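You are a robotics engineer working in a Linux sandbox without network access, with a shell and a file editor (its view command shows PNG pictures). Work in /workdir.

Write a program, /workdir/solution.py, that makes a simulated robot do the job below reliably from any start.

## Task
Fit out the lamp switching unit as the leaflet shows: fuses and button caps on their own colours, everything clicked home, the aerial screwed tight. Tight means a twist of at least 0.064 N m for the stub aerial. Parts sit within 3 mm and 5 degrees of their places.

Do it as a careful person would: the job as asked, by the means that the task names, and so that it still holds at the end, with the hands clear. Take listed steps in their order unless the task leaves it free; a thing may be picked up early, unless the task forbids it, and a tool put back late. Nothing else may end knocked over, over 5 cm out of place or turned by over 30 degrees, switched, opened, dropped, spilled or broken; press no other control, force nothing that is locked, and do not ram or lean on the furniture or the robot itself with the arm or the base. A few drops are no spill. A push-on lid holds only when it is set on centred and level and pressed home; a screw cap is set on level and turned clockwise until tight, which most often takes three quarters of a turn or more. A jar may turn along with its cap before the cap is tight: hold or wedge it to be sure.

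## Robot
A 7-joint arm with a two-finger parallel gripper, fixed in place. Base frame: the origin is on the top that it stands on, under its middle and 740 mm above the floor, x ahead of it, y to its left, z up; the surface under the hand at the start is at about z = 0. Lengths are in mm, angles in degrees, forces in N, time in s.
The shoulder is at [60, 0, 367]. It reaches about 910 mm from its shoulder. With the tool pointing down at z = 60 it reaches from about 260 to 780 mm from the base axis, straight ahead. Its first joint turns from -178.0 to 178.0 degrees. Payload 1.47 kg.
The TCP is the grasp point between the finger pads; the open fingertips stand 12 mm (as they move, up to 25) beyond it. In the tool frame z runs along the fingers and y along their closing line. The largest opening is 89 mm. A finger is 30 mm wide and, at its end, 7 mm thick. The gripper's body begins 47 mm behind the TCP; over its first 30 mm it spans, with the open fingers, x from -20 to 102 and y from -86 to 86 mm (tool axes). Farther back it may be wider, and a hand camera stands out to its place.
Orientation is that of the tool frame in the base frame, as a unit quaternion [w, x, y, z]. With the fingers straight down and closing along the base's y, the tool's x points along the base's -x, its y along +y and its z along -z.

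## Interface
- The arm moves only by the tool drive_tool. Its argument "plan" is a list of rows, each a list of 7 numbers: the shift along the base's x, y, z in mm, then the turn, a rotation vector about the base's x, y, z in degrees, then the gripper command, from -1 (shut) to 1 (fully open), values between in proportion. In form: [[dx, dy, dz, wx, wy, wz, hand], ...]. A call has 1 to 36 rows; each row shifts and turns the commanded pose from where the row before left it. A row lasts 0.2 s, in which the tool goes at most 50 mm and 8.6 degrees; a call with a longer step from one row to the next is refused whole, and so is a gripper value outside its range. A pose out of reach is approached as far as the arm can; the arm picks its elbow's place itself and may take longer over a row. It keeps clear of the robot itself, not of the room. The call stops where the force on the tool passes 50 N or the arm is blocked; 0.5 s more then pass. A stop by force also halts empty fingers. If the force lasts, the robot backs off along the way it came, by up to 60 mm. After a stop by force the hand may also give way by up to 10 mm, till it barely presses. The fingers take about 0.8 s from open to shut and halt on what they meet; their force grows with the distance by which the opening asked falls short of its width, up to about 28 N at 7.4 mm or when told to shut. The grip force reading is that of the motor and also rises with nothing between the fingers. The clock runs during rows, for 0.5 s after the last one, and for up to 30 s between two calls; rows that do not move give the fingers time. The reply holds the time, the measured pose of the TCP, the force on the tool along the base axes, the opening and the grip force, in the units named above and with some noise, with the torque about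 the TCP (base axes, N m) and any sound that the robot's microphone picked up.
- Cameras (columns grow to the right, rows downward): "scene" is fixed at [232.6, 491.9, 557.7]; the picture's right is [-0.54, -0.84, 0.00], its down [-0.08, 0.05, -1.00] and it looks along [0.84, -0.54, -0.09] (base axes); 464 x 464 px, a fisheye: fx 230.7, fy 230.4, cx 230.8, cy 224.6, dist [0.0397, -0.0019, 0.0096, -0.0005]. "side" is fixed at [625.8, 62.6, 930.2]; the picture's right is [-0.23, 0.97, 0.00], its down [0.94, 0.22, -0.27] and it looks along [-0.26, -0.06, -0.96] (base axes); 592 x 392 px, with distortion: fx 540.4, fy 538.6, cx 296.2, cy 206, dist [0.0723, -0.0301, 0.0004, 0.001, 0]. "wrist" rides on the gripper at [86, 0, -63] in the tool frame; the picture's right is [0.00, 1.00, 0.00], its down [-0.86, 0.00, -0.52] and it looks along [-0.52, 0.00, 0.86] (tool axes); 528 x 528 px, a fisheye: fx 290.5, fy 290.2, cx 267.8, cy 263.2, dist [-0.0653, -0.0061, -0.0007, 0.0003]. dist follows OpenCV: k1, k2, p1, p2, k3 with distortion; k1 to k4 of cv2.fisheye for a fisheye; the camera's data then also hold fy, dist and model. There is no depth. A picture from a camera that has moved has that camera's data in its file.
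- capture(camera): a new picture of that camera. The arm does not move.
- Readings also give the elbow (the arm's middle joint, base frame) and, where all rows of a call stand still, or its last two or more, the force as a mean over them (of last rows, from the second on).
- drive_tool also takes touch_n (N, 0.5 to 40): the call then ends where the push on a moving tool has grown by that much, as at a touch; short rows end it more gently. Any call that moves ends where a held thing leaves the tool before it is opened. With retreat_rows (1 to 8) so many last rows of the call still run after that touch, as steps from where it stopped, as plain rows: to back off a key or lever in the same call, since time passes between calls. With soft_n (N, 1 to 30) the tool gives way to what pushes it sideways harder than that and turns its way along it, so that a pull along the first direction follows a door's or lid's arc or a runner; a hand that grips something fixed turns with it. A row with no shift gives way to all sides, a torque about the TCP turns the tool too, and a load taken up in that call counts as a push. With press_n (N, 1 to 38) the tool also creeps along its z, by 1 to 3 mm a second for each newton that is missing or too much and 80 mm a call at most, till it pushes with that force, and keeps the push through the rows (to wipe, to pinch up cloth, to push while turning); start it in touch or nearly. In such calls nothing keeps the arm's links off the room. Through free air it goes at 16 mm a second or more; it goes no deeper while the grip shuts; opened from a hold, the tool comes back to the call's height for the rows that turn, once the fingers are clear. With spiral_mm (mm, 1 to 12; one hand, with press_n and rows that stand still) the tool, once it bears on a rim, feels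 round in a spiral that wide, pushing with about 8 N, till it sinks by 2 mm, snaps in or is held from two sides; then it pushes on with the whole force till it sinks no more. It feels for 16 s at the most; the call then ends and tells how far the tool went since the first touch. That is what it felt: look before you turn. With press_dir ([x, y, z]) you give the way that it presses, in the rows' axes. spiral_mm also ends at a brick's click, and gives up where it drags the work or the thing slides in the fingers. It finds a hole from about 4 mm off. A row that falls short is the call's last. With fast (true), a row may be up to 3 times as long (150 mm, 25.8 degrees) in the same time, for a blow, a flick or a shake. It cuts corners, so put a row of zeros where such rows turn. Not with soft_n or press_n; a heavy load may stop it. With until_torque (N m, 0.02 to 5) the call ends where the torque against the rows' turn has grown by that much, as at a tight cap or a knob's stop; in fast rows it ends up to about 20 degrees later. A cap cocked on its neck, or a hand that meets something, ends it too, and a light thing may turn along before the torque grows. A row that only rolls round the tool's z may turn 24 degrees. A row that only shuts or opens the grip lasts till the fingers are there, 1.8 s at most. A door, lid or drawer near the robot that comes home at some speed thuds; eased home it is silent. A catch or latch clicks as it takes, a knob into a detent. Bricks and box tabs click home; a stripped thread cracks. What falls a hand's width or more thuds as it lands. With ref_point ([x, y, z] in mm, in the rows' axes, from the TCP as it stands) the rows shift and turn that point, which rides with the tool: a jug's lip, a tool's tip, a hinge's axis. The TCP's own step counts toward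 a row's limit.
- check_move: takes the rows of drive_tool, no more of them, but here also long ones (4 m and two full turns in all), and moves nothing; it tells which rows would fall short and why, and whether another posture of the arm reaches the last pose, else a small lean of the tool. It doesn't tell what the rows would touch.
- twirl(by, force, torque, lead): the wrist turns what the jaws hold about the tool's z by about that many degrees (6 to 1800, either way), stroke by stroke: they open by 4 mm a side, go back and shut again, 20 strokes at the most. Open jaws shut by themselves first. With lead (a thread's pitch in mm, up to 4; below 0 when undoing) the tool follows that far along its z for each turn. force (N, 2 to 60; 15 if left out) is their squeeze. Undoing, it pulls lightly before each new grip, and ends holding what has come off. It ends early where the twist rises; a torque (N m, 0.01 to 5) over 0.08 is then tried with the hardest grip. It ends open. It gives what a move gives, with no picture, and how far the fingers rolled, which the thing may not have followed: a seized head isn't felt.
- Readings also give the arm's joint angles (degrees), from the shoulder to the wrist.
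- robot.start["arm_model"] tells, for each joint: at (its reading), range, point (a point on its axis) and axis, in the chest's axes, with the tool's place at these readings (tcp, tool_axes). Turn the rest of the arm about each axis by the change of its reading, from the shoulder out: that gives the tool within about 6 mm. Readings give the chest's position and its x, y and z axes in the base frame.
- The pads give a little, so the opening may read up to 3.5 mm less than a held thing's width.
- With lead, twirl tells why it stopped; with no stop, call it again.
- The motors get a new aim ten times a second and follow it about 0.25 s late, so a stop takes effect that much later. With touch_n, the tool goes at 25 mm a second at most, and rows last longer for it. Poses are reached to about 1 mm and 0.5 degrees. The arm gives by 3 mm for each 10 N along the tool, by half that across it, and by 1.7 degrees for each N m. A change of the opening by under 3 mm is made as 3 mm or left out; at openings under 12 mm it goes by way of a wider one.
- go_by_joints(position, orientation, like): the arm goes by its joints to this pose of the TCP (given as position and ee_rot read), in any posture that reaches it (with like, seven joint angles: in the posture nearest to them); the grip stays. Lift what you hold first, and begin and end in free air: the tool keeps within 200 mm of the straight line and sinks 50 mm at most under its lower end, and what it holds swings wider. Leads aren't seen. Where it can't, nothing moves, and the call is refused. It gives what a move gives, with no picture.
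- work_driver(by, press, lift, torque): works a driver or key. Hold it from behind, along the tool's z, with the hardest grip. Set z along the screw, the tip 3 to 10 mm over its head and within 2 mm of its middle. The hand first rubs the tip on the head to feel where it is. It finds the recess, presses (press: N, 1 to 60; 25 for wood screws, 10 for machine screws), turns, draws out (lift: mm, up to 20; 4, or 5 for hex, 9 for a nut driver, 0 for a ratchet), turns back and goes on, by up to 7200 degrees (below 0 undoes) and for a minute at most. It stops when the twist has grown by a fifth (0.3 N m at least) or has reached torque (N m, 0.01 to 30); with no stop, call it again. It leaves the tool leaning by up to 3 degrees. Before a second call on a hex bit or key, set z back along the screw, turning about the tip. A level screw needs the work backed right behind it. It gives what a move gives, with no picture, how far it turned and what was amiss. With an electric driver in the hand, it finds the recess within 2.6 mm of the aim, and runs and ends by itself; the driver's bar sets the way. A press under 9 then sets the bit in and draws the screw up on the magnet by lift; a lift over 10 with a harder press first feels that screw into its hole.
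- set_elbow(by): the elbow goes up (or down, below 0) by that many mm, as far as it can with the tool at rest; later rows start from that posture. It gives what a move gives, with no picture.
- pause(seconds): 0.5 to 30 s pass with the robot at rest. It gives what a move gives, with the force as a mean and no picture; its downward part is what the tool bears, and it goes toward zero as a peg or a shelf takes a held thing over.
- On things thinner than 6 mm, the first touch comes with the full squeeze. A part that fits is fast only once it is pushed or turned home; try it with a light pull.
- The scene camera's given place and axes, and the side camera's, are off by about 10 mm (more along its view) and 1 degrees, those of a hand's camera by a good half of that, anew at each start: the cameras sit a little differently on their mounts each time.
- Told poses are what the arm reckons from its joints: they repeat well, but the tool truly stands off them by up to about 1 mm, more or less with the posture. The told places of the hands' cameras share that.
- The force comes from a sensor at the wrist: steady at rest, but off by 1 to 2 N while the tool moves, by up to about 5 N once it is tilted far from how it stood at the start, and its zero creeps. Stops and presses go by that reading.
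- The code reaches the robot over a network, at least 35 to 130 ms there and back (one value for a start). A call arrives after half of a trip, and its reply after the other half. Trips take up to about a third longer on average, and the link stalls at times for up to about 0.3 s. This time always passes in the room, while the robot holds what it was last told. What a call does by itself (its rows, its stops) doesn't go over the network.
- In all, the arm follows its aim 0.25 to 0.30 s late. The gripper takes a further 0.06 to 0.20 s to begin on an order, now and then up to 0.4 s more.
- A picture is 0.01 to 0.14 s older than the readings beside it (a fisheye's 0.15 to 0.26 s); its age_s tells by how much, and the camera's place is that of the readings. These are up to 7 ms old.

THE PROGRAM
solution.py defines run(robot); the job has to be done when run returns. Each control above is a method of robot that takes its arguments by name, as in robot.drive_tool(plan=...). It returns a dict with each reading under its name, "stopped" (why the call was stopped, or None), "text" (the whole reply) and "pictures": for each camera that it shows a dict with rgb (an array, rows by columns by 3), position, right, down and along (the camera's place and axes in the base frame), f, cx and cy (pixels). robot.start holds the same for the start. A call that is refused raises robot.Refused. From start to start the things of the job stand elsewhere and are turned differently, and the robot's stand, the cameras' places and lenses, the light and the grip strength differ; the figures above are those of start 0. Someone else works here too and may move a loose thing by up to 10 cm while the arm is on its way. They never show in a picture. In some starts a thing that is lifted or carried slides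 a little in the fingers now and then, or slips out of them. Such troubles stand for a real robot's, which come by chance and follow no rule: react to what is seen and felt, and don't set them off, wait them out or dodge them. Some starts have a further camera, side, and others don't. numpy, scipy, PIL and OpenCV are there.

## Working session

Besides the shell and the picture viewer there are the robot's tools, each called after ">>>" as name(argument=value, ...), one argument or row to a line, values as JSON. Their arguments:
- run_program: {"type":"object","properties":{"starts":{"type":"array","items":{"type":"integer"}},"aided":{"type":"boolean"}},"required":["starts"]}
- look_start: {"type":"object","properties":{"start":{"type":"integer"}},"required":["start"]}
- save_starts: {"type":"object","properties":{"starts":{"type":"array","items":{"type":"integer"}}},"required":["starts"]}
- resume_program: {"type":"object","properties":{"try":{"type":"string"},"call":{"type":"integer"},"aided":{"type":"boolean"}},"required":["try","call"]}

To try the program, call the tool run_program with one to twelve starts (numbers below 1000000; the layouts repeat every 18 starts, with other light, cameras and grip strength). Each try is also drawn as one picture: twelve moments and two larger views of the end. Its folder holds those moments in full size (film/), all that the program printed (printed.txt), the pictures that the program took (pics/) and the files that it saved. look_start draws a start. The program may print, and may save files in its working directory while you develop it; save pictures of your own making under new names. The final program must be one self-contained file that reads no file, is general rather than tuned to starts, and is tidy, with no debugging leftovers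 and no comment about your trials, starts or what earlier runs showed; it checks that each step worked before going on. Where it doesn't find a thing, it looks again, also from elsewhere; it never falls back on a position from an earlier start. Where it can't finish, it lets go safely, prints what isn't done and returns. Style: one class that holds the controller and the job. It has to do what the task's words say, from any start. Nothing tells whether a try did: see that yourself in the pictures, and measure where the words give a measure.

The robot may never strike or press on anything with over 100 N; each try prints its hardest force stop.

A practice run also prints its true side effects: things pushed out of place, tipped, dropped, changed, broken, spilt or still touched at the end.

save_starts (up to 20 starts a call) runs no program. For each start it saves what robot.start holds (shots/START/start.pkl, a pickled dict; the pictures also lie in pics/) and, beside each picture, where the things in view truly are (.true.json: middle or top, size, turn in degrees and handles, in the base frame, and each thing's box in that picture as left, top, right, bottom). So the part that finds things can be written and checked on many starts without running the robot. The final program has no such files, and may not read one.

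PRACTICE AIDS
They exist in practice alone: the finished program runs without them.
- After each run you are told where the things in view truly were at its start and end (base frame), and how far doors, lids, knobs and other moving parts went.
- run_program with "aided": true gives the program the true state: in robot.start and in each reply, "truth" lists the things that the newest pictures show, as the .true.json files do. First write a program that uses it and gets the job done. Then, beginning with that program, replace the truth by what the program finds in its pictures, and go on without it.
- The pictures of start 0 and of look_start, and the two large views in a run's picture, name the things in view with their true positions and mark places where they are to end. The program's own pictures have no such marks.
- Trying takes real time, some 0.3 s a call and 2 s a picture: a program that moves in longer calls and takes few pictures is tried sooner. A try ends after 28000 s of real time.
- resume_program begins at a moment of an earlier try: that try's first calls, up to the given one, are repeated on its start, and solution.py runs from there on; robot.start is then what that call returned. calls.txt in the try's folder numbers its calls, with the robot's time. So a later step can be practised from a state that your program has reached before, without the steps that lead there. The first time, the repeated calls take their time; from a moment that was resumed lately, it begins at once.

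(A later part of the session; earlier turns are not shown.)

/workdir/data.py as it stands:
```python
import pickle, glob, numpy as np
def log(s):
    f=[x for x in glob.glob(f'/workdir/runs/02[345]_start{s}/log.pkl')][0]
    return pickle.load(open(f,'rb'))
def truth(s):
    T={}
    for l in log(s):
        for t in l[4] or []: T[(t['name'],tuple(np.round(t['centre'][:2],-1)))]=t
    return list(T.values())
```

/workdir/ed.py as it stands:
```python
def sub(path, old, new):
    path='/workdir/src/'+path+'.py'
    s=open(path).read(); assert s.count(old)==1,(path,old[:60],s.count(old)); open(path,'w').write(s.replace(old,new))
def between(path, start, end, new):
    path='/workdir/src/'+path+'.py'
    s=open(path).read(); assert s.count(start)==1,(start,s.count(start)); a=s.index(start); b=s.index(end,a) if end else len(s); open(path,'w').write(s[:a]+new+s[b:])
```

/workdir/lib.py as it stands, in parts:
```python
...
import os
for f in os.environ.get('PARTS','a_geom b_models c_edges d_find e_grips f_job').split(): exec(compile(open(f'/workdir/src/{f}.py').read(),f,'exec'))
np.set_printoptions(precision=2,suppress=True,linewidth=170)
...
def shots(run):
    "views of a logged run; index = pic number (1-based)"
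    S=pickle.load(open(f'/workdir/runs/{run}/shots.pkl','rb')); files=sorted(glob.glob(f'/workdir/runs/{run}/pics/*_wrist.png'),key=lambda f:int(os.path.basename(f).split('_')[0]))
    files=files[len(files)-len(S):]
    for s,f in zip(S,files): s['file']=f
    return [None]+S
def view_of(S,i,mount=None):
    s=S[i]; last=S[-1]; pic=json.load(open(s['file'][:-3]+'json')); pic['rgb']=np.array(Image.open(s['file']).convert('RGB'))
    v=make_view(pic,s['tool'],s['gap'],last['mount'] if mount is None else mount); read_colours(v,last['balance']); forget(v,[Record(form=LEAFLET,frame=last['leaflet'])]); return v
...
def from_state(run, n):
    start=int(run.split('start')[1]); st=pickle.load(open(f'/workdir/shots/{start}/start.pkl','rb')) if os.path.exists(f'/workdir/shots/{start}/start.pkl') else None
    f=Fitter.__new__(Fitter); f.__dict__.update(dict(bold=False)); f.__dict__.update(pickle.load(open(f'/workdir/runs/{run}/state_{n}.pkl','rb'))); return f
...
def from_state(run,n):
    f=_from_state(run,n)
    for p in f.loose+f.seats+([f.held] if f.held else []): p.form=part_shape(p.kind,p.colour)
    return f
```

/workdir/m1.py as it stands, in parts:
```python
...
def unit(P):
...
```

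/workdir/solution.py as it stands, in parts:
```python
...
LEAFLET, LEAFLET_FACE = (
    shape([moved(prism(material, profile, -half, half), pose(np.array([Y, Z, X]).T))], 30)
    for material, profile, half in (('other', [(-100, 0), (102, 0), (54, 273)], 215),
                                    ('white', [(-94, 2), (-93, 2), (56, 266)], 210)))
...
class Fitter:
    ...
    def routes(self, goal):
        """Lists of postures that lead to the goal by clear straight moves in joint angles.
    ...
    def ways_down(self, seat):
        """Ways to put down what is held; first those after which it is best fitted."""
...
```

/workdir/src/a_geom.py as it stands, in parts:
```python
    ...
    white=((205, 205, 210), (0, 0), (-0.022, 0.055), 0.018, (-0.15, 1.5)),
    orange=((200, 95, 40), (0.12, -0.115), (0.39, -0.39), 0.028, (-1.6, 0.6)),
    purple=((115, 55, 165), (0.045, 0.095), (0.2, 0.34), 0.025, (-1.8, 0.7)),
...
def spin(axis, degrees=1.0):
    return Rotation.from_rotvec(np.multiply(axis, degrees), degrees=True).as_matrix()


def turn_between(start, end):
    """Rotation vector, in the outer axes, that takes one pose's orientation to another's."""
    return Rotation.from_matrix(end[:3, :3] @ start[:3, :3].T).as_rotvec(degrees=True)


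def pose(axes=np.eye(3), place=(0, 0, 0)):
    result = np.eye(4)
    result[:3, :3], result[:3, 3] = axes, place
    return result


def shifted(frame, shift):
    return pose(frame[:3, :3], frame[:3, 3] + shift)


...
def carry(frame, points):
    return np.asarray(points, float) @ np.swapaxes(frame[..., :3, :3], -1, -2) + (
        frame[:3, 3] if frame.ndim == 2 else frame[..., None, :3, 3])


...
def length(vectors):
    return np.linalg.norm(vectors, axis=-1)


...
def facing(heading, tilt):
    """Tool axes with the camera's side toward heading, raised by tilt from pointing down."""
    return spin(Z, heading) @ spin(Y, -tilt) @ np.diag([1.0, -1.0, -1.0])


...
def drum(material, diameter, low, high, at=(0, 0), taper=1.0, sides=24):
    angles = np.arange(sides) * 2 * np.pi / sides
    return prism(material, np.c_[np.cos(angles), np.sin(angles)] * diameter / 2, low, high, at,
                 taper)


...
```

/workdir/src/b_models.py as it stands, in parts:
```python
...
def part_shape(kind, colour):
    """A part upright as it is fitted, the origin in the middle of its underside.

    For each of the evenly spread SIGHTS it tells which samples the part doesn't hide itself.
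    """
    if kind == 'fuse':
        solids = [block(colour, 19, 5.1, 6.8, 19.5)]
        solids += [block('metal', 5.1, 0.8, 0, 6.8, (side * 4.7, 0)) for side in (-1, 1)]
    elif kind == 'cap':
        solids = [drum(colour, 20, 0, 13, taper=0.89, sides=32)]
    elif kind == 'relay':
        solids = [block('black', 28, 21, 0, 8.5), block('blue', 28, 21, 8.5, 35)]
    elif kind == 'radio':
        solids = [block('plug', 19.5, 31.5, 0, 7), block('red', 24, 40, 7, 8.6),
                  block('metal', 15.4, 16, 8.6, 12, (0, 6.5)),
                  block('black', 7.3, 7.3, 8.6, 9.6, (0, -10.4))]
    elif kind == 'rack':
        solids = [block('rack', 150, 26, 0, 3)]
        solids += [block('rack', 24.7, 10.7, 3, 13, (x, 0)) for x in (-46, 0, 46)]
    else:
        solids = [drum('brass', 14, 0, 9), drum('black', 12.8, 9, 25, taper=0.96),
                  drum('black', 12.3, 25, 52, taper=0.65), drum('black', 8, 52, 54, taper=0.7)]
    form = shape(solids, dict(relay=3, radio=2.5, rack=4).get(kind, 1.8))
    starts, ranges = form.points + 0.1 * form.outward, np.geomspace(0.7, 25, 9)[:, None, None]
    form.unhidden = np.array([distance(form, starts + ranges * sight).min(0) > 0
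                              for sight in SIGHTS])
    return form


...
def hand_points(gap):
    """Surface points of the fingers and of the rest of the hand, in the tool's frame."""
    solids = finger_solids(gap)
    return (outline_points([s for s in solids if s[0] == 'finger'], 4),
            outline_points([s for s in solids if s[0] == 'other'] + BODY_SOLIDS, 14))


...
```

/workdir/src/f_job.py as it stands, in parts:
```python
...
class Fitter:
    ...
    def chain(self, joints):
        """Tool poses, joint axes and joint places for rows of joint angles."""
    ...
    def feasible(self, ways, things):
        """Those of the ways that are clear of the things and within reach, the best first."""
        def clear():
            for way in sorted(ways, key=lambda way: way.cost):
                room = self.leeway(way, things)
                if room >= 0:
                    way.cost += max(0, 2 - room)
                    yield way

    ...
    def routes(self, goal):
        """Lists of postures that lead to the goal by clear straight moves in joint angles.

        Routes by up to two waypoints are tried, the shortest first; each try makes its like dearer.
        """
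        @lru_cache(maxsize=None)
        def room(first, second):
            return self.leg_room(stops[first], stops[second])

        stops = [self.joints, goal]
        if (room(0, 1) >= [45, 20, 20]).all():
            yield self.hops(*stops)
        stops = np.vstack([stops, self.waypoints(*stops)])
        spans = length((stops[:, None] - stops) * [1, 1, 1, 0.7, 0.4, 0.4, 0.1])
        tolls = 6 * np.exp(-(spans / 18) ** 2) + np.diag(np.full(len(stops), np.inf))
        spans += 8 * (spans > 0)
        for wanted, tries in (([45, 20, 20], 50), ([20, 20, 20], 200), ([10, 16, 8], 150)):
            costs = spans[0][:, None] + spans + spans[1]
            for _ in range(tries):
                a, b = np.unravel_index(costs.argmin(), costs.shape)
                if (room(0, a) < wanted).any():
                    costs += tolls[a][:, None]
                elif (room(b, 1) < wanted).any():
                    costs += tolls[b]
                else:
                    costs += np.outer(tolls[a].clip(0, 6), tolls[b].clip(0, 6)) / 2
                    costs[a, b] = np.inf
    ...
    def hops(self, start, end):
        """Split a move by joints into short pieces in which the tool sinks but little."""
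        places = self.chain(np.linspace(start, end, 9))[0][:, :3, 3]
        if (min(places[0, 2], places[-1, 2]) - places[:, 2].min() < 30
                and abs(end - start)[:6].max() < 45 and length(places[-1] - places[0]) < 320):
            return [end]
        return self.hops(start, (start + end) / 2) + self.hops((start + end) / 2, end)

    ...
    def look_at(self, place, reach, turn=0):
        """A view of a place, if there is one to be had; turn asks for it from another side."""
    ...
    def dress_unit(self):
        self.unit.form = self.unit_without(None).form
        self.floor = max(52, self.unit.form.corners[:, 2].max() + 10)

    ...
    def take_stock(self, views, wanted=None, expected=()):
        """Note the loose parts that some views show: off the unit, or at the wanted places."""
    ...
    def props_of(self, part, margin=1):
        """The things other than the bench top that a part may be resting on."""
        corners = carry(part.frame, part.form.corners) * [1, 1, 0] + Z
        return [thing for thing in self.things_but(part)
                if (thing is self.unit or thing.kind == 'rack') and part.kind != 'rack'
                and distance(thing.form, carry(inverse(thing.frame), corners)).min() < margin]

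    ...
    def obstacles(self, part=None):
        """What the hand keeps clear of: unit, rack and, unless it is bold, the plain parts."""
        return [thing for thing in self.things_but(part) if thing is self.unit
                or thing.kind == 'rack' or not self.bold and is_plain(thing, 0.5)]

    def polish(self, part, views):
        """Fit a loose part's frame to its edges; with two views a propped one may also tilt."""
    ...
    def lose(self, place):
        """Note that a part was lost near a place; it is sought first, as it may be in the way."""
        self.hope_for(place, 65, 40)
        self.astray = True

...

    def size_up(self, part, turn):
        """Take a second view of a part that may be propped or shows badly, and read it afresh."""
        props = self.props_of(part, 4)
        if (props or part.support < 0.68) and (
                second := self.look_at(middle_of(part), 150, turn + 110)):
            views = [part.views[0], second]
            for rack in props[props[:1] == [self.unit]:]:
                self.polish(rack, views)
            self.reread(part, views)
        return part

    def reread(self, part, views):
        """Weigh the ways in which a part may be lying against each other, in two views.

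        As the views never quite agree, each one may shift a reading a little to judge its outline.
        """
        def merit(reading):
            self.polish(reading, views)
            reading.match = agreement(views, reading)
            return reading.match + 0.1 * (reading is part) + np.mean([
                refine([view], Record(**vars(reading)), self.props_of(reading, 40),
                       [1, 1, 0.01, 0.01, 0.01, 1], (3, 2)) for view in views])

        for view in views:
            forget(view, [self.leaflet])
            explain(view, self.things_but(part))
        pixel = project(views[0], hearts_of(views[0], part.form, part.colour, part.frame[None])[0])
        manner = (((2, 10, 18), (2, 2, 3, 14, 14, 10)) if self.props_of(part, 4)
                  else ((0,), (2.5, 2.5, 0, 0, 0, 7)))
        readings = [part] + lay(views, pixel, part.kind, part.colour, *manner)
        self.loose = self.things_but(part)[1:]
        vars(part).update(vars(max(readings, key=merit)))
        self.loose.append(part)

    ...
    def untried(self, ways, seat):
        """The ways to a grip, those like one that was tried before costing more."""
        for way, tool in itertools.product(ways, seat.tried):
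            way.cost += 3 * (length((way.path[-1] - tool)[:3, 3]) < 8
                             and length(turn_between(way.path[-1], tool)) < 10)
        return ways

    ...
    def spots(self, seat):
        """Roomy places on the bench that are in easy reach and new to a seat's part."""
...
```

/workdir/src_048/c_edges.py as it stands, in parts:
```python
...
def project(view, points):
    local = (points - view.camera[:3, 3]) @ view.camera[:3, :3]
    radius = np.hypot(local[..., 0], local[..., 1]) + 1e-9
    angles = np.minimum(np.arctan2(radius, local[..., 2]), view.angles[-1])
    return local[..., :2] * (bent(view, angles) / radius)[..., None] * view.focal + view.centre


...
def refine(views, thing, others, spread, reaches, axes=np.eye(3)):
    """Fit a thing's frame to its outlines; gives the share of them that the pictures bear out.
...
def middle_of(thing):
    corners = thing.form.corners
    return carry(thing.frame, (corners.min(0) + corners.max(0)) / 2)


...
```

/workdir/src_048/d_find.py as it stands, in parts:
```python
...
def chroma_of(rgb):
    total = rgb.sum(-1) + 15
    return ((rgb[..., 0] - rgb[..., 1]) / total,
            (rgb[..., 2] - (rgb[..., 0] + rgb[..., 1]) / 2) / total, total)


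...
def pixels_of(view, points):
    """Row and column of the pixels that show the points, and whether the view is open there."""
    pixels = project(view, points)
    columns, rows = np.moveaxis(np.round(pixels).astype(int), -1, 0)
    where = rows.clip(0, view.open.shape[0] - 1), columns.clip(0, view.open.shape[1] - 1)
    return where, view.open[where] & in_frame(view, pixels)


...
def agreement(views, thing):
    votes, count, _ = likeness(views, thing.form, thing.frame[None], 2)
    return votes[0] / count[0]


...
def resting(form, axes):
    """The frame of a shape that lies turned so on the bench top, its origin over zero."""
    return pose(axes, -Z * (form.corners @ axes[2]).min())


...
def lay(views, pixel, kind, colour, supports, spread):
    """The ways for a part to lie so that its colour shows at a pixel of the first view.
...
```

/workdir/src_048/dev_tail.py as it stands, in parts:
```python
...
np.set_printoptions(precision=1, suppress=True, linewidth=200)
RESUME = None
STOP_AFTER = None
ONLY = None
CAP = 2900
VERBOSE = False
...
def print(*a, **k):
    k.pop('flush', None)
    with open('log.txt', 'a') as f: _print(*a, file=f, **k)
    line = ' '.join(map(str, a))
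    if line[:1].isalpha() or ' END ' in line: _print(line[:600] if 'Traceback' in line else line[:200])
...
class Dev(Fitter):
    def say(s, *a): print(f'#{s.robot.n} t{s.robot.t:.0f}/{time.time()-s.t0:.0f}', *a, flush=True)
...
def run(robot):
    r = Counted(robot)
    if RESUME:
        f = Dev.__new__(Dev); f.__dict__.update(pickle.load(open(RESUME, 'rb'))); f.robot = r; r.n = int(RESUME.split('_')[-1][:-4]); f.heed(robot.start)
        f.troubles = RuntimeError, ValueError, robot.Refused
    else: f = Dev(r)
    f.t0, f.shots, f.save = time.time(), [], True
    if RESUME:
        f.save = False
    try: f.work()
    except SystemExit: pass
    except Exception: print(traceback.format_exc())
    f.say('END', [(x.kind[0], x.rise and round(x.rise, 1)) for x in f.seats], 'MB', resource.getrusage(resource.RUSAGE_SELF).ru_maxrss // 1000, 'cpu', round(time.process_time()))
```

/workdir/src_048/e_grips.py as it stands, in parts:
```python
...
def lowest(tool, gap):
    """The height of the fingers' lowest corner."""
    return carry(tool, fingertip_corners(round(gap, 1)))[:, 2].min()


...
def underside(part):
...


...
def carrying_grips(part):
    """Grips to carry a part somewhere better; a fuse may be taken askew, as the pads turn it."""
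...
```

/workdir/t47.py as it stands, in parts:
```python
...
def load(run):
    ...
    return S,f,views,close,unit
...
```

View /workdir/tmp/v.png

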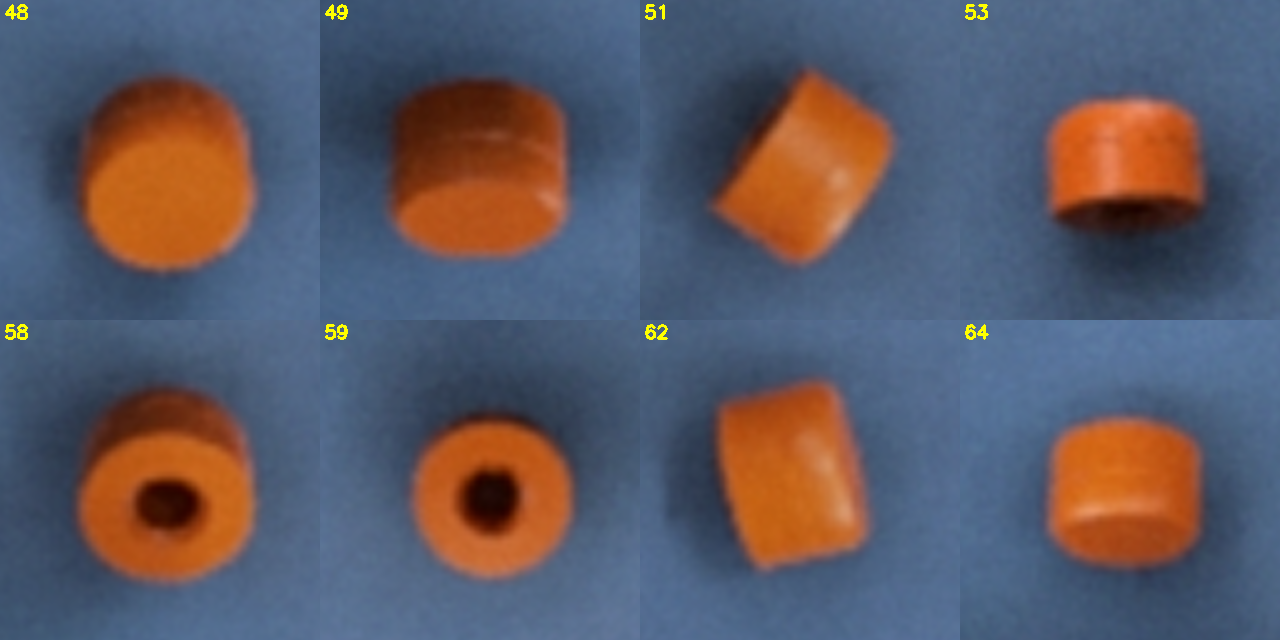

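```bash
cd /workdir; cat > tmp/e3.py <<'EOF'
from ed import *
sub('b_models',"solids = [drum(colour, 20, 0, 13, taper=0.89, sides=32)]","solids = [drum(colour, 20, 0, 13, taper=0.89, sides=32),\n                  drum('socket', 7.4, -0.1, 0, sides=12)]")
EOF
PYTHONPATH=. python tmp/e3.py
cat > t62.py <<'EOF'
from lib import *
for run,col,items in (('040_start138','orange',((48,77,-336,6),(49,77,-336,6),(51,270,-400,10),(53,272,-399,10),(58,209,-449,6),(59,209,-449,6),(62,113,-408,10),(64,113,-408,10))),('048_start154','blue',((36,332,-47,7),(37,332,-47,7),(38,332,-47,7)))):
  S=shots(run)
  for n,*at in items:
    views=[view_of(S,n)]
    G=lay(views,project(views[0],np.array(at,float)),'cap',col,[0],(2.5,2.5,0,0,0,7))
    row=[]
    for g in G:
        m0=agreement(views,g); s=refine(views,g,[],[3,3,.01,.01,.01,8],(4,3,2,2)); row.append(f'{g.frame[2,2].round():+.0f} v{g.votes:.0f} m{m0:.2f}/{agreement(views,g):.2f} s{s:.2f}')
    print(run,n,' | '.join(row))
EOF
python t62.py
```

```text
040_start138 48 +0 v176 m0.18/0.13 s0.70 | -1 v174 m0.18/0.17 s0.75 | +1 v174 m0.17/0.16 s0.82
040_start138 49 +1 v676 m0.62/0.60 s0.92 | +0 v607 m0.57/0.57 s0.53 | -1 v505 m0.51/0.50 s0.61
040_start138 51 -0 v292 m0.39/0.36 s0.57 | +1 v266 m0.30/0.28 s0.30 | -1 v243 m0.28/0.25 s0.31
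040_start138 53 -0 v366 m0.55/0.48 s0.69 | +1 v365 m0.49/0.49 s0.42 | -1 v265 m0.38/0.34 s0.47
040_start138 58 +1 v370 m0.35/0.33 s0.67 | +0 v369 m0.37/0.32 s0.75 | -1 v338 m0.35/0.31 s0.98
040_start138 59 -1 v372 m0.52/0.50 s0.85 | +1 v370 m0.49/0.46 s0.56 | -0 v323 m0.49/0.41 s0.48
040_start138 62 +1 v234 m0.26/0.23 s0.45 | -1 v225 m0.26/0.19 s0.33 | -0 v186 m0.27/0.26 s0.93
040_start138 64 +1 v323 m0.44/0.41 s0.45 | +0 v298 m0.45/0.45 s0.89 | -1 v266 m0.39/0.36 s0.53
048_start154 36 +1 v609 m0.60/0.60 s0.93 | +0 v600 m0.61/0.59 s0.62 | -1 v512 m0.56/0.53 s0.61
048_start154 37 +1 v446 m0.66/0.65 s0.89 | +0 v387 m0.65/0.65 s0.47 | -1 v362 m0.56/0.54 s0.49
048_start154 38 +1 v601 m0.59/0.58 s0.93 | -0 v564 m0.53/0.52 s0.41 | -1 v496 m0.54/0.50 s0.60
```

```bash
cd /workdir; cat > t63.py <<'EOF'
from lib import *
import re
cases=[]
for run in sorted(os.listdir('runs')):
    if not run.startswith(tuple(sys.argv[1].split(','))) or not os.path.exists(f'runs/{run}/log.txt'): continue
    L=open(f'runs/{run}/log.txt').read().splitlines(); last=None
    for i,l in enumerate(L):
        m=re.match(r'\s+pic(\d+) stock',l)
        if m: last=int(m[1])
        m=re.match(r'#(\d+) t\S+ FOUND (\w{3})(\w{3})\[(.*?)\] up\[(.*?)\]',l)
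        if m and last and 'propped' not in l: cases.append((run,last,int(m[1]),m[2],m[3],np.array(m[4].split(),float),m[5],l))
N=0; O=[]
for run,n,call,c,k,at,up,l in cases:
    S=shots(run)
    if n+1>=len(S): continue
    st=max(int(f[6:-4]) for f in os.listdir(f'runs/{run}') if f.startswith('state_') and int(f[6:-4])<=S[n]['call'])
    f=from_state(run,st); f.unit.frame=S[n+1]['unit']; f.dress_unit(); f.chart=lambda v:None
    seat=[s for s in f.seats if s.kind[:3]==k and s.colour[:3]==c][0]; f.seats=[seat]; seat.rise=None
    f.loose=[p for p in f.loose if p.kind=='rack' or length(middle_of(p)-at)>25]
    for p in f.loose:
        if p.kind=='rack': p.form=part_shape('rack','rack')
    V=[view_of(S,n)]
    found=[p for p in f.take_stock(V[:1],lambda q:length(q-at)<40) if p.kind==seat.kind and p.colour==seat.colour]
    if not found: print(run,n,c,k,'not refound'); continue
    p=found[0]; first=p.frame[2,:3].round(1); F0=p.frame; s0=p.support
    if c=='ora':
        w=pixels_of(V[0],carry(p.frame,p.form.points[p.form.outward@p.frame[2,:3]>.8]))[0]; px=np.median(V[0].rgb[w],0); print('   ORANGE',run,n,px.round(),np.array(chroma_of(px)[:2]).round(3).tolist(),f'm{p.match:.2f}')
    if f.props_of(p,4): continue
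    f.reread(p,V); N+=1
    new=p.frame[2,:3]; old=np.array(up.split(),float)
    if length(turn_between(F0,p.frame))>8 and (k!='cap' or abs(new-first).max()>.3) or abs(abs(new)-abs(old)).max()>.3:
        print(run,n,c+k,'first',first,'old',old,'new',new.round(1),'turn',round(float(length(turn_between(F0,p.frame)))),(middle_of(p)-at).round(1),f'm{p.match:.2f} s{s0:.2f}->{p.support:.2f}',flush=True)
print(N,'cases')
EOF
(timeout 300 python t63.py 048,046 > tmp/r1.txt 2>&1 & timeout 300 python t63.py 047,040 > tmp/r2.txt 2>&1; wait); grep -hv ORANGE tmp/r1.txt tmp/r2.txt | cut -c1-170;  grep -h ORANGE tmp/r1.txt tmp/r2.txt | cut -c11-
```

```text
046_start126 301 red rad not refound
319 cases
040_start126 174 yel fus not refound
040_start126 202 yel fus not refound
040_start126 270 yel fus not refound
040_start126 357 yel fus not refound
040_start126 360 yel fus not refound
040_start126 460 yel fus not refound
040_start126 486 yel fus not refound
040_start126 489 yel fus not refound
040_start126 494 yel fus not refound
040_start126 544 yel fus not refound
040_start126 567 yel fus not refound
040_start126 604 yel fus not refound
040_start138 58 oracap first [0. 1. 0.] old [ 0. -0. -1.] new [ 0.  0. -1.] turn 93 [-0.1  0.1  0.1] m0.33 s0.74->0.98
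040_start138 62 oracap first [ 0. -0.  1.] old [0. 1. 0.] new [0. 1. 0.] turn 170 [0.6 0.2 0. ] m0.27 s0.43->0.89
047_start144 50 whi cap not refound
348 cases
046_start126 47 [221. 102.  52.] [0.3070000112056732, -0.28200000524520874] m0.57
046_start129 49 [213. 128.  79.] [0.19599999487400055, -0.20900000631809235] m0.67
046_start2003 57 [174.  70.  15.] [0.3790000081062317, -0.3889999985694885] m0.57
046_start2024 43 [198.  98.  34.] [0.28999999165534973, -0.3310000002384186] m0.47
046_start2030 46 [194.  92.  28.] [0.3089999854564667, -0.34700000286102295] m0.38
046_start2040 49 [212. 105.  41.] [0.28700000047683716, -0.3140000104904175] m0.55
046_start2043 48 [237. 118.  69.] [0.27000001072883606, -0.24699999392032623] m0.55
046_start2059 58 [250. 132.  88.] [0.24300000071525574, -0.21299999952316284] m0.46
046_start2090 48 [220.  99.  33.] [0.3310000002384186, -0.3449999988079071] m0.64
046_start2092 48 [233. 109.  40.] [0.3140000104904175, -0.3310000002384186] m0.61
048_start153 48 [230. 122.  77.] [0.24400000274181366, -0.2240000069141388] m0.53
048_start155 44 [242. 122.  65.] [0.27000001072883606, -0.2639999985694885] m0.62
048_start156 47 [197.  97.  23.] [0.3009999990463257, -0.3720000088214874] m0.22
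048_start157 54 [251. 130.  65.] [0.2630000114440918, -0.2720000147819519] m0.60
048_start158 42 [198.  91.  28.] [0.3230000138282776, -0.3529999852180481] m0.51
048_start159 49 [238. 119.  64.] [0.27300000190734863, -0.2639999985694885] m0.60
048_start160 42 [242. 120.  69.] [0.27399998903274536, -0.25] m0.59
048_start161 42 [229. 113.  58.] [0.27900001406669617, -0.27399998903274536] m0.63
048_start162 44 [213.  98.  47.] [0.30799999833106995, -0.28999999165534973] m0.60
048_start162 48 [225.  98.  34.] [0.3409999907016754, -0.34200000762939453] m0.61
040_start127 44 [195.  93.  26.] [0.3089999854564667, -0.3580000102519989] m0.38
040_start128 46 [222.  99.  36.] [0.3319999873638153, -0.33500000834465027] m0.62
040_start134 45 [240. 109.  34.] [0.32899999618530273, -0.35100001096725464] m0.54
040_start136 47 [202. 102.  46.] [0.2750000059604645, -0.28999999165534973] m0.58
040_start137 49 [229. 122.  66.] [0.2460000067949295, -0.25200000405311584] m0.64
040_start138 48 [196. 100.  25.] [0.28600001335144043, -0.36500000953674316] m0.17
040_start138 51 [196. 102.  38.] [0.26899999380111694, -0.31700000166893005] m0.39
040_start138 58 [167.  76.  24.] [0.3230000138282776, -0.34599998593330383] m0.34
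040_start138 62 [194.  98.  34.] [0.2809999883174896, -0.3269999921321869] m0.25
040_start140 43 [200.  95.  28.] [0.3089999854564667, -0.3540000021457672] m0.42
040_start141 51 [237. 124.  74.] [0.25, -0.23600000143051147] m0.61
047_start126 46 [219. 103.  52.] [0.29899999499320984, -0.27900001406669617] m0.56
047_start144 58 [201. 100.  52.] [0.27399998903274536, -0.26600000262260437] m0.64
047_start145 65 [200.  93.  29.] [0.3179999887943268, -0.3499999940395355] m0.47
047_start146 51 [220.  98.  30.] [0.33500000834465027, -0.3569999933242798] m0.61
047_start147 51 [258. 133.  86.] [0.2529999911785126, -0.22200000286102295] m0.56
047_start148 42 [243. 114.  37.] [0.3140000104904175, -0.34599998593330383] m0.52
047_start149 55 [168.  68.  15.] [0.375, -0.38499999046325684] m0.60
047_start150 53 [216. 103.  42.] [0.3009999990463257, -0.31299999356269836] m0.61
047_start151 64 [226. 129.  87.] [0.21299999952316284, -0.19900000095367432] m0.64
047_start152 43 [205. 100.  32.] [0.2980000078678131, -0.3409999907016754] m0.47
```

```bash
cd /workdir; cat > tmp/e4.py <<'EOF'
from ed import *
sub('a_geom',"(0.12, -0.115), (0.39, -0.39), 0.028,","(0.125, -0.12), (0.38, -0.41), 0.037,")
between('f_job',"    def size_up(self, part, turn):","    def reread",'''    def size_up(self, part, turn):
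        """Read a part afresh, with a second view if it may be propped or shows badly."""
        props = self.props_of(part, 4)
        if not props:
            self.reread(part, part.views)
        if (props or part.support < 0.68) and (
                second := self.look_at(middle_of(part), 150, turn + 110)):
            views = [part.views[0], second]
            for rack in props[props[:1] == [self.unit]:]:
                self.polish(rack, views)
            self.reread(part, views)
        return part

''')
sub('f_job',"may be lying against each other, in two views.","may be lying against each other.")
sub('f_job',"As the views never quite agree, each one may","As two views never quite agree, each one may")
sub('f_job','''        Routes by up to two waypoints are tried, the shortest first; each try makes its like dearer.
''','''        Routes by up to two waypoints are tried, the shortest first; each try makes its like dearer.
        A part is carried low.
''')
sub('f_job','''        spans += 8 * (spans > 0)
''','''        spans += 8 * (spans > 0)
        heights = self.chain(stops)[0][:, 2, 3]
        lofts = 0.2 * bool(self.held) * (heights - heights[:2].max()).clip(0)
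''')
sub('f_job',"costs = spans[0][:, None] + spans + spans[1]\n","costs = spans[0][:, None] + spans + spans[1] + np.maximum.outer(lofts, lofts)\n")
EOF
PYTHONPATH=. python tmp/e4.py
(python t49.py tmp/c4.pkl > tmp/r1.txt 2>&1 &
cat > t64.py <<'EOF'
from lib import *
# height of hops while holding, from logs
import re
for run in sorted(os.listdir('runs')):
    if not run.startswith(('047','048')): continue
    H=pickle.load(open(f'runs/{run}/hops.pkl','rb')); print(run,len(H),sum(h[2] is None for h in H))
EOF
python t64.py | tr '\n' ' '; wait); cat tmp/r1.txt | cut -c1-220; python - <<'EOF'
import pickle,numpy as np
o=pickle.load(open('/workdir/tmp/c3.pkl','rb'))
for k in ('orange cap','red radio','white cap','blue cap'): print('before',k,np.percentile([x[2] for x in o if x[1]==k],[2,10,25,50,90]).round(2))
EOF
grep -n "blucap\|blue" runs/048_start154/log.txt | cut -c1-200 | sed -n 2,8p; ls runs/048_start154 | grep state | sort -t_ -k2 -n | tr '\n' ' '
```

```text
047_start126 121 15 047_start144 180 15 047_start145 136 1 047_start146 119 0 047_start147 139 0 047_start148 124 1 047_start149 125 0 047_start150 121 0 047_start151 159 0 047_start152 150 0 048_start153 132 0 048_start154 1015 0 048_start155 113 1 048_start156 838 1 048_start157 132 2 048_start158 116 0 048_start159 129 1 048_start160 142 1 048_start161 108 3 048_start162 113 0 blue cap       n56 seeded 1.00 m pct [0.58 0.62 0.69 0.71 0.74] bad []
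blue relay     n140 seeded 1.00 m pct [0.27 0.34 0.38 0.44 0.51] bad [(2069, 0.06)]
brass aerial   n29 seeded 1.00 m pct [0.35 0.39 0.43 0.47 0.53] bad []
orange cap     n61 seeded 1.00 m pct [0.51 0.54 0.61 0.64 0.68] bad []
purple fuse    n24 seeded 1.00 m pct [0.24 0.27 0.29 0.33 0.49] bad []
red fuse       n25 seeded 1.00 m pct [0.32 0.34 0.36 0.42 0.54] bad []
red radio      n24 seeded 1.00 m pct [0.23 0.3  0.32 0.38 0.49] bad []
white cap      n45 seeded 1.00 m pct [0.66 0.69 0.71 0.73 0.74] bad []
yellow fuse    n34 seeded 1.00 m pct [0.33 0.43 0.45 0.54 0.61] bad []
before orange cap [0.32 0.49 0.55 0.61 0.68]
before red radio [0.23 0.3  0.32 0.38 0.49]
before white cap [0.67 0.69 0.71 0.73 0.74]
before blue cap [0.58 0.62 0.69 0.72 0.74]
3:      racrac[ 659.  -334.9    6.5] up[0. 0. 1.] m0.64 s0.47 | blucap[332.  -48.1   6.5] up[-0. -0.  1.] m0.70 s0.69 | whicap[266.1 -67.1   6.5] up[0. 0. 1.] m0.66 s0.65 | oracap[ 303.4 -154.5    6.5
58:      pic36 stock: blurel[388.6  51.7  10.5] up[ 0.  1. -0.] m0.53 s0.86 | blucap[338.1 -47.3  10. ] up[-0.  1. -0.] m0.61 s0.54 | whicap[265.  -65.1   6.5] up[ 0. -0.  1.] m0.64 s0.73 | oracap[ 30
59:#287 t457/567 FOUND blucap[332.3 -46.5   6.5] up[-0.  0. -1.] m0.62 s0.70  []
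60:#290 t466/580 pick pic38 blucap[331.8 -46.8   6.5] up[-0.  0. -1.] m0.55 s0.66 CARRY tot4.8 [345. -41.  29.] h25 t-36 gap32 q [  3.  23.  -0. 132. -15.  60. -11.]
63:blue cap: it slipped out of the fingers
76:      pic45 stock: blurel[314.1  74.2  10.5] up[-0.  1. -0.] m0.43 s0.98 | blurel[217.2 100.   10.5] up[ 0.  1. -0.] m0.39 s0.89 | blucap[393.9  59.6   6.5] up[ 0. -0.  1.] m0.41 s0.51 | whicap[131
98:blue cap: it is not to be found
state_23.pkl state_43.pkl state_50.pkl state_72.pkl state_108.pkl state_127.pkl state_135.pkl state_155.pkl state_193.pkl state_213.pkl state_221.pkl state_242.pkl state_280.pkl state_302.pkl state_306.pkl state_355.pkl state_404.pkl state_459.pkl state_511.pkl state_564.pkl state_607.pkl state_647.pkl state_689.pkl state_736.pkl state_785.pkl state_830.pkl state_879.pkl state_925.pkl state_980.pkl state_1028.pkl state_1078.pkl state_1126.pkl state_1178.pkl state_1231.pkl state_1279.pkl state_1327.pkl state_1366.pkl state_1414.pkl state_1464.pkl state_1521.pkl state_1570.pkl state_1623.pkl 
```

```bash
cd /workdir; cat > t65.py <<'EOF'
from lib import *
f=from_state('048_start154',302); f.dress_unit(); seat=[s for s in f.seats if s.rise is None][0]
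ways=f.ways_down(seat); print(f.tool[:3,3].round(), f.joints.round())
for way in ways[:3]:
    print('way',way.path[0][:3,3].round(),way.posture.round(),round(way.total,1))
    f.tool0=f.tool
    for r in itertools.islice(f.routes(way.posture),3): print('    ',[f.chain(q[None])[0][0,:3,3].round().tolist() for q in r])
EOF
python t65.py
python - <<'EOF'
s=open('/workdir/src/dev_tail.py').read()
s=s.replace("        f.troubles = RuntimeError, ValueError, robot.Refused\n","        f.troubles = RuntimeError, ValueError, robot.Refused\n        for p in f.loose + f.seats + [f.held] * bool(f.held): p.form = part_shape(p.kind, p.colour)\n        f.leaflet.form = LEAFLET; f.dress_unit()\n")
open('/workdir/src/dev_tail.py','w').write(s)
EOF
cat build.sh; ./build.sh src/dev_tail.py; sed -i "s#^RESUME = None#RESUME = '/workdir/runs/048_start156/state_724.pkl'#; s/^CAP = 2900/CAP = 900/" solution.py; grep -n "^RESUME\|^CAP" solution.py
```

```text
[366. -30.  94.] [  3.  23.  -0. 132. -15.  60. -11.]
way [ 328. -280.   97.] [-85.  46.   0. 144. -78. -55. -12.] 6.8
     [[440.0, -172.0, 127.0], [445.0, -273.0, 200.0], [391.0, -294.0, 113.0], [328.0, -280.0, 97.0]]
     [[504.0, -68.0, 124.0], [606.0, -66.0, 203.0], [587.0, -133.0, 191.0], [506.0, -157.0, 202.0], [328.0, -280.0, 97.0]]
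     [[440.0, -172.0, 127.0], [445.0, -273.0, 200.0], [391.0, -294.0, 113.0], [328.0, -280.0, 97.0]]
way [ 350. -258.   97.] [ -3.  46.   0. 142.  81. -55.  10.] 6.9
     [[427.0, 24.0, 116.0], [472.0, -20.0, 178.0], [468.0, -151.0, 115.0], [350.0, -258.0, 97.0]]
     [[427.0, 24.0, 116.0], [472.0, -20.0, 178.0], [468.0, -151.0, 115.0], [350.0, -258.0, 97.0]]
     [[430.0, 84.0, 172.0], [513.0, 4.0, 166.0], [433.0, -136.0, 156.0], [350.0, -258.0, 97.0]]
way [ 361. -299.   97.] [ -67.   60.   25.   77.   -8.   99. -160.] 8.5
     [[411.0, -100.0, 105.0], [361.0, -299.0, 97.0]]
     [[393.0, -168.0, 103.0], [361.0, -299.0, 97.0]]
     [[393.0, -168.0, 103.0], [361.0, -299.0, 97.0]]
#!/bin/sh
# build.sh [tail]  -> solution.py
cd /workdir
cat src/a_geom.py src/b_models.py src/c_edges.py src/d_find.py src/e_grips.py src/f_job.py > final.py
cat final.py $1 > solution.py
python -m py_compile solution.py
203:CAP_COLOURS = ('blue', 'white', 'orange')
2176:RESUME = '/workdir/runs/048_start156/state_724.pkl'
2179:CAP = 900
```

>>> resume_program(
  try="048_start156",
  call=724,
)

```text
start 156: the program ran to its end; ended at 1337 s after 112 calls; force stops 0; side effects: none; picture: runs/049_start156/film.png
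truly, at the start (base frame, mm): lamp switching unit middle [354.0, -257.0, 11.0], turned -47.0 degrees; relay middle [218.0, -37.0, 11.0], turned 18.0 degrees; relay middle [161.0, -256.0, 11.0], turned 73.0 degrees; relay middle [296.0, -57.0, 11.0], turned -101.0 degrees; purple fuse middle [506.0, -498.0, 3.0], turned 110.0 degrees; red fuse middle [253.0, -327.0, 3.0], turned 7.0 degrees; yellow fuse middle [459.0, -560.0, 3.0], turned 49.0 degrees; blue button cap middle [446.0, -427.0, 7.0], turned 46.0 degrees; white button cap middle [252.0, 0.0, 7.0], turned -6.0 degrees; orange button cap middle [78.0, -336.0, 7.0], turned 124.0 degrees; radio board middle [187.0, -357.0, 6.0], turned -57.0 degrees; stub aerial middle [365.0, -551.0, 6.0], turned 53.0 degrees; leaflet middle [544.0, -103.0, 133.0], turned -48.0 degrees
truly, at the end (base frame, mm): lamp switching unit middle [353.0, -258.0, 11.0], turned -47.0 degrees; relay middle [400.0, -261.0, 26.0], turned 133.0 degrees; relay middle [321.0, -176.0, 26.0], turned 133.0 degrees; relay middle [361.0, -218.0, 26.0], turned 133.0 degrees; purple fuse middle [291.0, -204.0, 18.0], turned 134.0 degrees; red fuse middle [330.0, -246.0, 18.0], turned 133.0 degrees; yellow fuse middle [370.0, -289.0, 18.0], turned 133.0 degrees; blue button cap middle [265.0, -229.0, 21.0], turned 65.0 degrees; white button cap middle [304.0, -271.0, 21.0], turned -84.0 degrees; orange button cap middle [344.0, -313.0, 21.0], turned 163.0 degrees; radio board middle [395.0, -339.0, 14.0], turned -47.0 degrees; stub aerial middle [446.0, -291.0, 41.0], turned -44.0 degrees; leaflet middle [544.0, -103.0, 133.0], turned -48.0 degrees
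truly, parts that move: bench meter range knob turns from 0 (shut) to 180 (open) degrees: 0 at the start, 0 to 0 on the way, 0 at the end
#836 t1337/333 END [('f', 0.3), ('f', 0.2), ('f', 0.0), ('c', 0.2), ('c', -0.1), ('c', 0.1), ('r', -0.9), ('r', -0.5), ('r', 0.0), ('r', -0.0), ('a', 1.9)] MB 425 cpu 18
```

```bash
cd /workdir; cut -c1-210 runs/049_start156/log.txt | head -48
```

```text
      pic1 unit True sup0.76 agree0.41 [ 0.8 -0.7  0.1] 0.01
      pic1 stock: redrad[ 399.  -341.7   22. ] up[0. 0. 1.] m0.34 s0.73 | braaer[ 365.6 -551.2    6. ] up[ 0.   1.  -0.1] m0.47 s0.76
#727 t1060/6 search pic1 [ 441. -375.  168.] h-40 t0
      pic2 unit True sup0.74 agree0.45 [-1.2 -0.  -0. ] -0.01
      pic2 stock: redrad[ 394.1 -337.4   13.7] up[ 0. -0.  1.] m0.44 s0.82
#731 t1066/15 FOUND redrad[ 394.9 -338.    14.4] up[0.1 0.  1. ] m0.46 s0.88 propped []
#734 t1073/22 pick pic4 redrad[ 395.  -338.    14.5] up[0.1 0.  1. ] m0.47 s0.89 direct tot3.9 [ 394. -337.   36.] h-47 t3 gap52 q [-44.  24.  -1. 131.   3.  22.  -1.]
      gap 40.0 hold-planned [0.  0.2 0. ] [ 1.  -0.  -0.3]
      pic5 unit True sup0.71 agree0.36 [ 0.2 -0.2 -0.1] -0.08
      pic6 unit True sup0.70 agree0.33 [ 0.2  0.1 -0.1] 0.01
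      inhand sup0.65 shift [ 0.6 -0.2] True mid [ 394.8 -337.6   27.5] moved [ 0.1 -0.1 -0. ] []
#750 t1097/46 insert red radio [ 394. -337.   41.] h-47 t-0 lean [-0. -0.] short 0 q [-43.  33.  -2. 126.   3.  22.  -1.]
   #763 drive_tool heard: snap
      push 0.1:6.1 0.2:7.2 0.3:9.0 0.6:11.0 0.7:10.7 0.7:13.2 1.3:13.8 side [-0.4 -0.2] F [-4.8 -0.1]
      in: tool-mouth [-0.5  0.3 -6.1] unit z -0.6 fast True
      pic7 unit True sup0.77 agree0.49 [-0.4 -0.1  0.2] -0.01
#774 t1133/103 gauge pic7 red radio rise -0.0 fast True ['0.87*0.79', '0.87*0.80', '0.86*0.80', '0.86*0.80'] []
      pic8 stock: braaer[ 365.8 -550.     6. ] up[ 0.   1.  -0.1] m0.60 s0.81
#777 t1138/108 FOUND braaer[ 365.8 -550.     6. ] up[ 0.   1.  -0.1] m0.62 s0.81  []
#782 t1150/121 pick pic9 braaer[ 365.9 -550.5    6. ] up[ 0.   1.  -0.1] m0.61 s0.70 direct tot2.6 [ 369. -547.   28.] h-127 t57 gap25 q [-42.  52.   1.  92. -73.  62. 139.]
      gap 13.2 hold-planned [0.  0.3 0. ] [0.1 0.  0.1]
      pic10 unit True sup0.63 agree0.28 [ 1.2 -0.4 -0.3] -0.12
      pic11 unit True sup0.62 agree0.21 [0.2 0.  0.1] -0.00
      inhand sup0.69 shift [0.3 0.1] True mid [ 445.9 -291.    55.2] moved [ 0.  -0.   0.1] []
#800 t1181/148 insert brass aerial [ 462. -308.   51.] h-47 t-37 lean [-0.6  0. ] short 3.1 q [-40.  61.   0.  69.   4.  87.   6.]
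      push 1.1:0.1 2.4:-0.1 3.7:0.0 4.8:0.0 5.9:2.5 5.9:4.9 5.9:6.6 5.9:5.8 5.9:8.0 side [0.2 0.1] F [-0.9  0. ]
      in: tool-mouth [-0.1 -0.1 -3.4] unit z -0.6 fast False
      pic12 unit True sup0.64 agree0.27 [ 0.1 -0.5  0.2] -0.10
#820 t1205/185 gauge pic12 brass aerial rise 4.6 fast False ['0.59*0.72', '0.62*0.72', '0.62*0.73', '0.62*0.75', '0.68*0.74'] []
      pic13 unit True sup0.77 agree0.45 [-0.8  0.   0.3] 0.05
#825 t1211/192 gauge pic13 brass aerial rise 4.4 fast False ['0.61*0.62', '0.61*0.62', '0.59*0.62', '0.57*0.62', '0.56*0.63'] []
   #830 twirl fingers rolled: 1090.0 | strokes: 7
   #831 twirl fingers rolled: 310.0 | strokes: 4 | stopped: the twist at the wrist rose to the torque asked for
   #832 twirl fingers rolled: 2.0 | strokes: 2 | stopped: the twist at the wrist rose to the torque asked for
      pic14 unit True sup0.81 agree0.44 [ 0.1  0.6 -0.9] 0.07
#835 t1335/332 gauge pic14 brass aerial rise 1.9 fast True ['0.78*0.62', '0.77*0.63', '0.77*0.62', '0.81*0.62', '0.41*0.61'] []
#836 t1337/333 END [('f', 0.3), ('f', 0.2), ('f', 0.0), ('c', 0.2), ('c', -0.1), ('c', 0.1), ('r', -0.9), ('r', -0.5), ('r', 0.0), ('r', -0.0), ('a', 1.9)] MB 425 cpu 18
```

```bash
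cd /workdir; grep -n "radio\|redrad" runs/048_start156/log.txt | cut -c1-200 | sed -n 3,16p; sed -n '/^#70[0-9]/,/^#74/p' runs/048_start156/log.txt | cut -c1-220 | head -24; python - <<'EOF'
import pickle
S=pickle.load(open('/workdir/runs/048_start156/shots.pkl','rb'))
print([(i+1,s['call']) for i,s in enumerate(S) if 700<s['call']<760])
EOF
```

```text
32:      pic23 stock: redrad[ 186.5 -357.     6. ] up[0. 0. 1.] m0.35 s0.72 | blurel[ 161.1 -256.    10.5] up[0. 1. 0.] m0.40 s0.96 | redfus[ 252.5 -326.4    2.6] up[0. 1. 0.] m0.53 s0.67
50:      pic32 stock: yelfus[ 267.9 -410.3    2.6] up[-0.  1.  0.] m0.49 s0.70 | redrad[ 187.4 -358.2   11.3] up[-1.  -0.   0.3] m0.24 s0.35
89:      pic47 stock: redrad[ 186.6 -356.9    6. ] up[ 0. -0.  1.] m0.46 s0.89 | blurel[ 160.1 -256.1   10.5] up[-0.  1. -0.] m0.51 s0.89 | oracap[  77.5 -335.4    6.5] up[-0.  0.  1.] m0.23 s0.89
102:      pic52 stock: redrad[ 184.9 -356.3    6. ] up[0. 0. 1.] m0.53 s0.96 | blurel[ 159.5 -254.6   10.5] up[0. 1. 0.] m0.37 s0.90
107:      pic55 stock: blurel[ 160.5 -255.1   10.5] up[0. 1. 0.] m0.43 s0.75 | redrad[ 186.2 -356.7    6. ] up[-0.  0.  1.] m0.46 s0.89
159:      pic77 stock: redrad[ 186.4 -356.8    6. ] up[ 0. -0.  1.] m0.46 s0.82
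160:#703 t1024/1379 FOUND redrad[ 186.4 -356.8    6. ] up[ 0. -0.  1.] m0.46 s0.82  []
161:#706 t1028/1384 pick pic78 redrad[ 186.5 -356.9    6. ] up[0. 0. 1.] m0.47 s0.80 direct tot1.8 [ 186. -357.   27.] h-56 t0 gap52 q [-71.  14.   1. 148.  -0.  18. -14.]
165:red radio: it slipped out of the fingers
204:red radio: it is not to be found
240:red radio: it is not to be found
247:      pic111 stock: redrad[ 389.7 -345.2   22. ] up[ 0. -0. -1.] m0.33 s0.63
277:red radio: it is not to be found
311:red radio: it is not to be found
#703 t1024/1379 FOUND redrad[ 186.4 -356.8    6. ] up[ 0. -0.  1.] m0.46 s0.82  []
#706 t1028/1384 pick pic78 redrad[ 186.5 -356.9    6. ] up[0. 0. 1.] m0.47 s0.80 direct tot1.8 [ 186. -357.   27.] h-56 t0 gap52 q [-71.  14.   1. 148.  -0.  18. -14.]
      gap 40.0 hold-planned [-0.   0.2 -0. ] [-0.9 -0.   1. ]
      pic79 unit True sup0.72 agree0.35 [-0.  -0.8 -0.7] -0.14
   #721 drive_tool stopped in row 2: the held thing left the tool; the commanded pose is now the measured one
red radio: it slipped out of the fingers
      pic80 unit True sup0.75 agree0.49 [-0.   0.8  0.3] 0.02
#724 t1054/1413 follow unit True [ 353.6 -256.4  -46.7]
      pic81 unit True sup0.75 agree0.44 [ 0.4 -0.8 -0.6] -0.02
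      pic81 stock: braaer[ 365.5 -550.2    6. ] up[ 0.   1.  -0.1] m0.47 s0.80
#727 t1058/1418 search pic81 [ 441. -375.  168.] h-40 t-0
      pic82 unit True sup0.69 agree0.41 [-0.4  0.6  1. ] -0.06
      pic82 stock: braaer[ 365.5 -549.4    6. ] up[-0.   1.  -0.1] m0.38 s0.88
#729 t1061/1422 search pic82 [ 432. -289.  168.] h12 t0
      pic83 unit True sup0.83 agree0.51 [ 0.3 -0.4  0.1] 0.05
      pic83 stock: braaer[ 363.8 -549.1    6. ] up[ 0.   1.  -0.1] m0.48 s1.00
#731 t1064/1427 search pic83 [ 376. -366.  176.] h57 t20
      pic84 unit True sup0.83 agree0.47 [-0.9 -0.2 -0.3] -0.05
      pic84 stock: braaer[ 363.7 -548.3    6. ] up[ 0.   1.  -0.1] m0.36 s0.76
#733 t1066/1431 search pic84 [ 297. -278.  168.] h103 t-0
      pic85 unit True sup0.75 agree0.46 [-0.5  0.5  0.7] 0.28
      pic85 stock: 
#736 t1070/1437 search pic85 [ 492. -297.  177.] h110 t20
      pic86 unit True sup0.83 agree0.48 [ 1.1 -0.5 -0.5] -0.35
[(77, 703), (78, 706), (79, 720), (80, 724), (81, 727), (82, 729), (83, 731), (84, 733), (85, 736), (86, 738), (87, 743), (88, 748), (89, 754)]
```

```bash
cd /workdir; cat > src/dev_flip.py <<'EOF'
ONLY = [9]; CAP = 700
_stances = stances
def wrong_stances(held):
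    found = []
    if abs(held.axis[1]) < 0.5: return found
    for up in (X, -X):
        x, _, z = held.hold[:3, :3] @ (up - 0.36 * Z)
        tool = pose(facing(0, np.degrees(np.arctan2(x, -z))))
        part = Record(form=held.form, frame=tool @ held.hold)
        tool = shifted(tool, -middle_of(part) * [1, 1, 0] - underside(part) * Z)
        body = carry(tool, hand_points(round(held.width))[1])
        drop = max(0.0, 0.6 - lowest(tool, held.width), 8 - body[:, 2].min())
        if drop < 40: found.append(Record(tool=tool, drop=drop, cost=drop / 4))
    return found
_Dev = Dev
class Dev(_Dev):
    flipping = True
    def grips(s, part, seat):
        global stances
        if not s.flipping: return super().grips(part, seat)
        stances = wrong_stances
        return s.feasible(s.untried(carrying_grips(part), seat), s.obstacles(part))
    def put_down(s, seat):
        global stances
        super().put_down(seat)
        if s.flipping:
            s.flipping, stances = False, _stances
            part = s.loose.pop(); seat.spots.clear(); s.lose(middle_of(part)); s.say('FLIPPED')
EOF
cat > t66.py <<'EOF'
from lib import *
f=from_state('048_start156',724); f.dress_unit(); seat=f.seats[9]; form=part_shape('radio','red')
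f.loose=[p for p in f.loose if p.kind!='radio']
for name,R in (('upside',spin(X,180)),('edge',spin(Y,72))):
  for yaw in (0,60,120):
    p=Record(kind='radio',colour='red',form=form,frame=pose(spin(Z,yaw),[330,0,0])@resting(form,R),match=1,support=1)
    for w in itertools.islice(f.grips(p,seat),1):
        T=w.path[-1]; print(name,yaw,'direct' if w.held.chances else 'carry',w.held.axis,'tilt',round(np.degrees(np.arctan2(T[2,0],-T[2,2]))),round(w.total,1),[(round(np.degrees(np.arctan2(s.tool[2,0],-s.tool[2,2]))),round(s.drop,1),(s.tool@w.held.hold)[2,:3].round(1).tolist()) for s in stances(w.held)])
exec(open('src/dev_flip.py').read().split('_Dev = Dev')[0]); stances=wrong_stances
for yaw in (0,60):
    p=Record(kind='radio',colour='red',form=form,frame=pose(spin(Z,yaw),[330,0,0]),match=1,support=1)
    for w in itertools.islice(f.feasible(carrying_grips(p),f.obstacles(p)),1):
        T=w.path[-1]; print('flip',yaw,w.held.axis,'tilt',round(np.degrees(np.arctan2(T[2,0],-T[2,2]))),round(w.total,1),[(round(np.degrees(np.arctan2(s.tool[2,0],-s.tool[2,2]))),round(s.drop,1),(s.tool@w.held.hold)[2,:3].round(1).tolist()) for s in stances(w.held)])
EOF
python t66.py
```

```text
upside 60 carry [1. 0. 0.] tilt -36 19.6 [(68, 0.0, [0.0, -1.0, 0.2])]
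edge 60 carry [0. 0. 1.] tilt 0 13.4 [(0, 0.0, [-1.0, -0.0, -0.0])]
edge 120 carry [0. 0. 1.] tilt -24 15.3 [(-24, 0.0, [-1.0, -0.0, -0.0]), (66, 0.0, [-0.0, 1.0, -0.0])]
flip 60 [-1. -0. -0.] tilt 12 6.8 []
```

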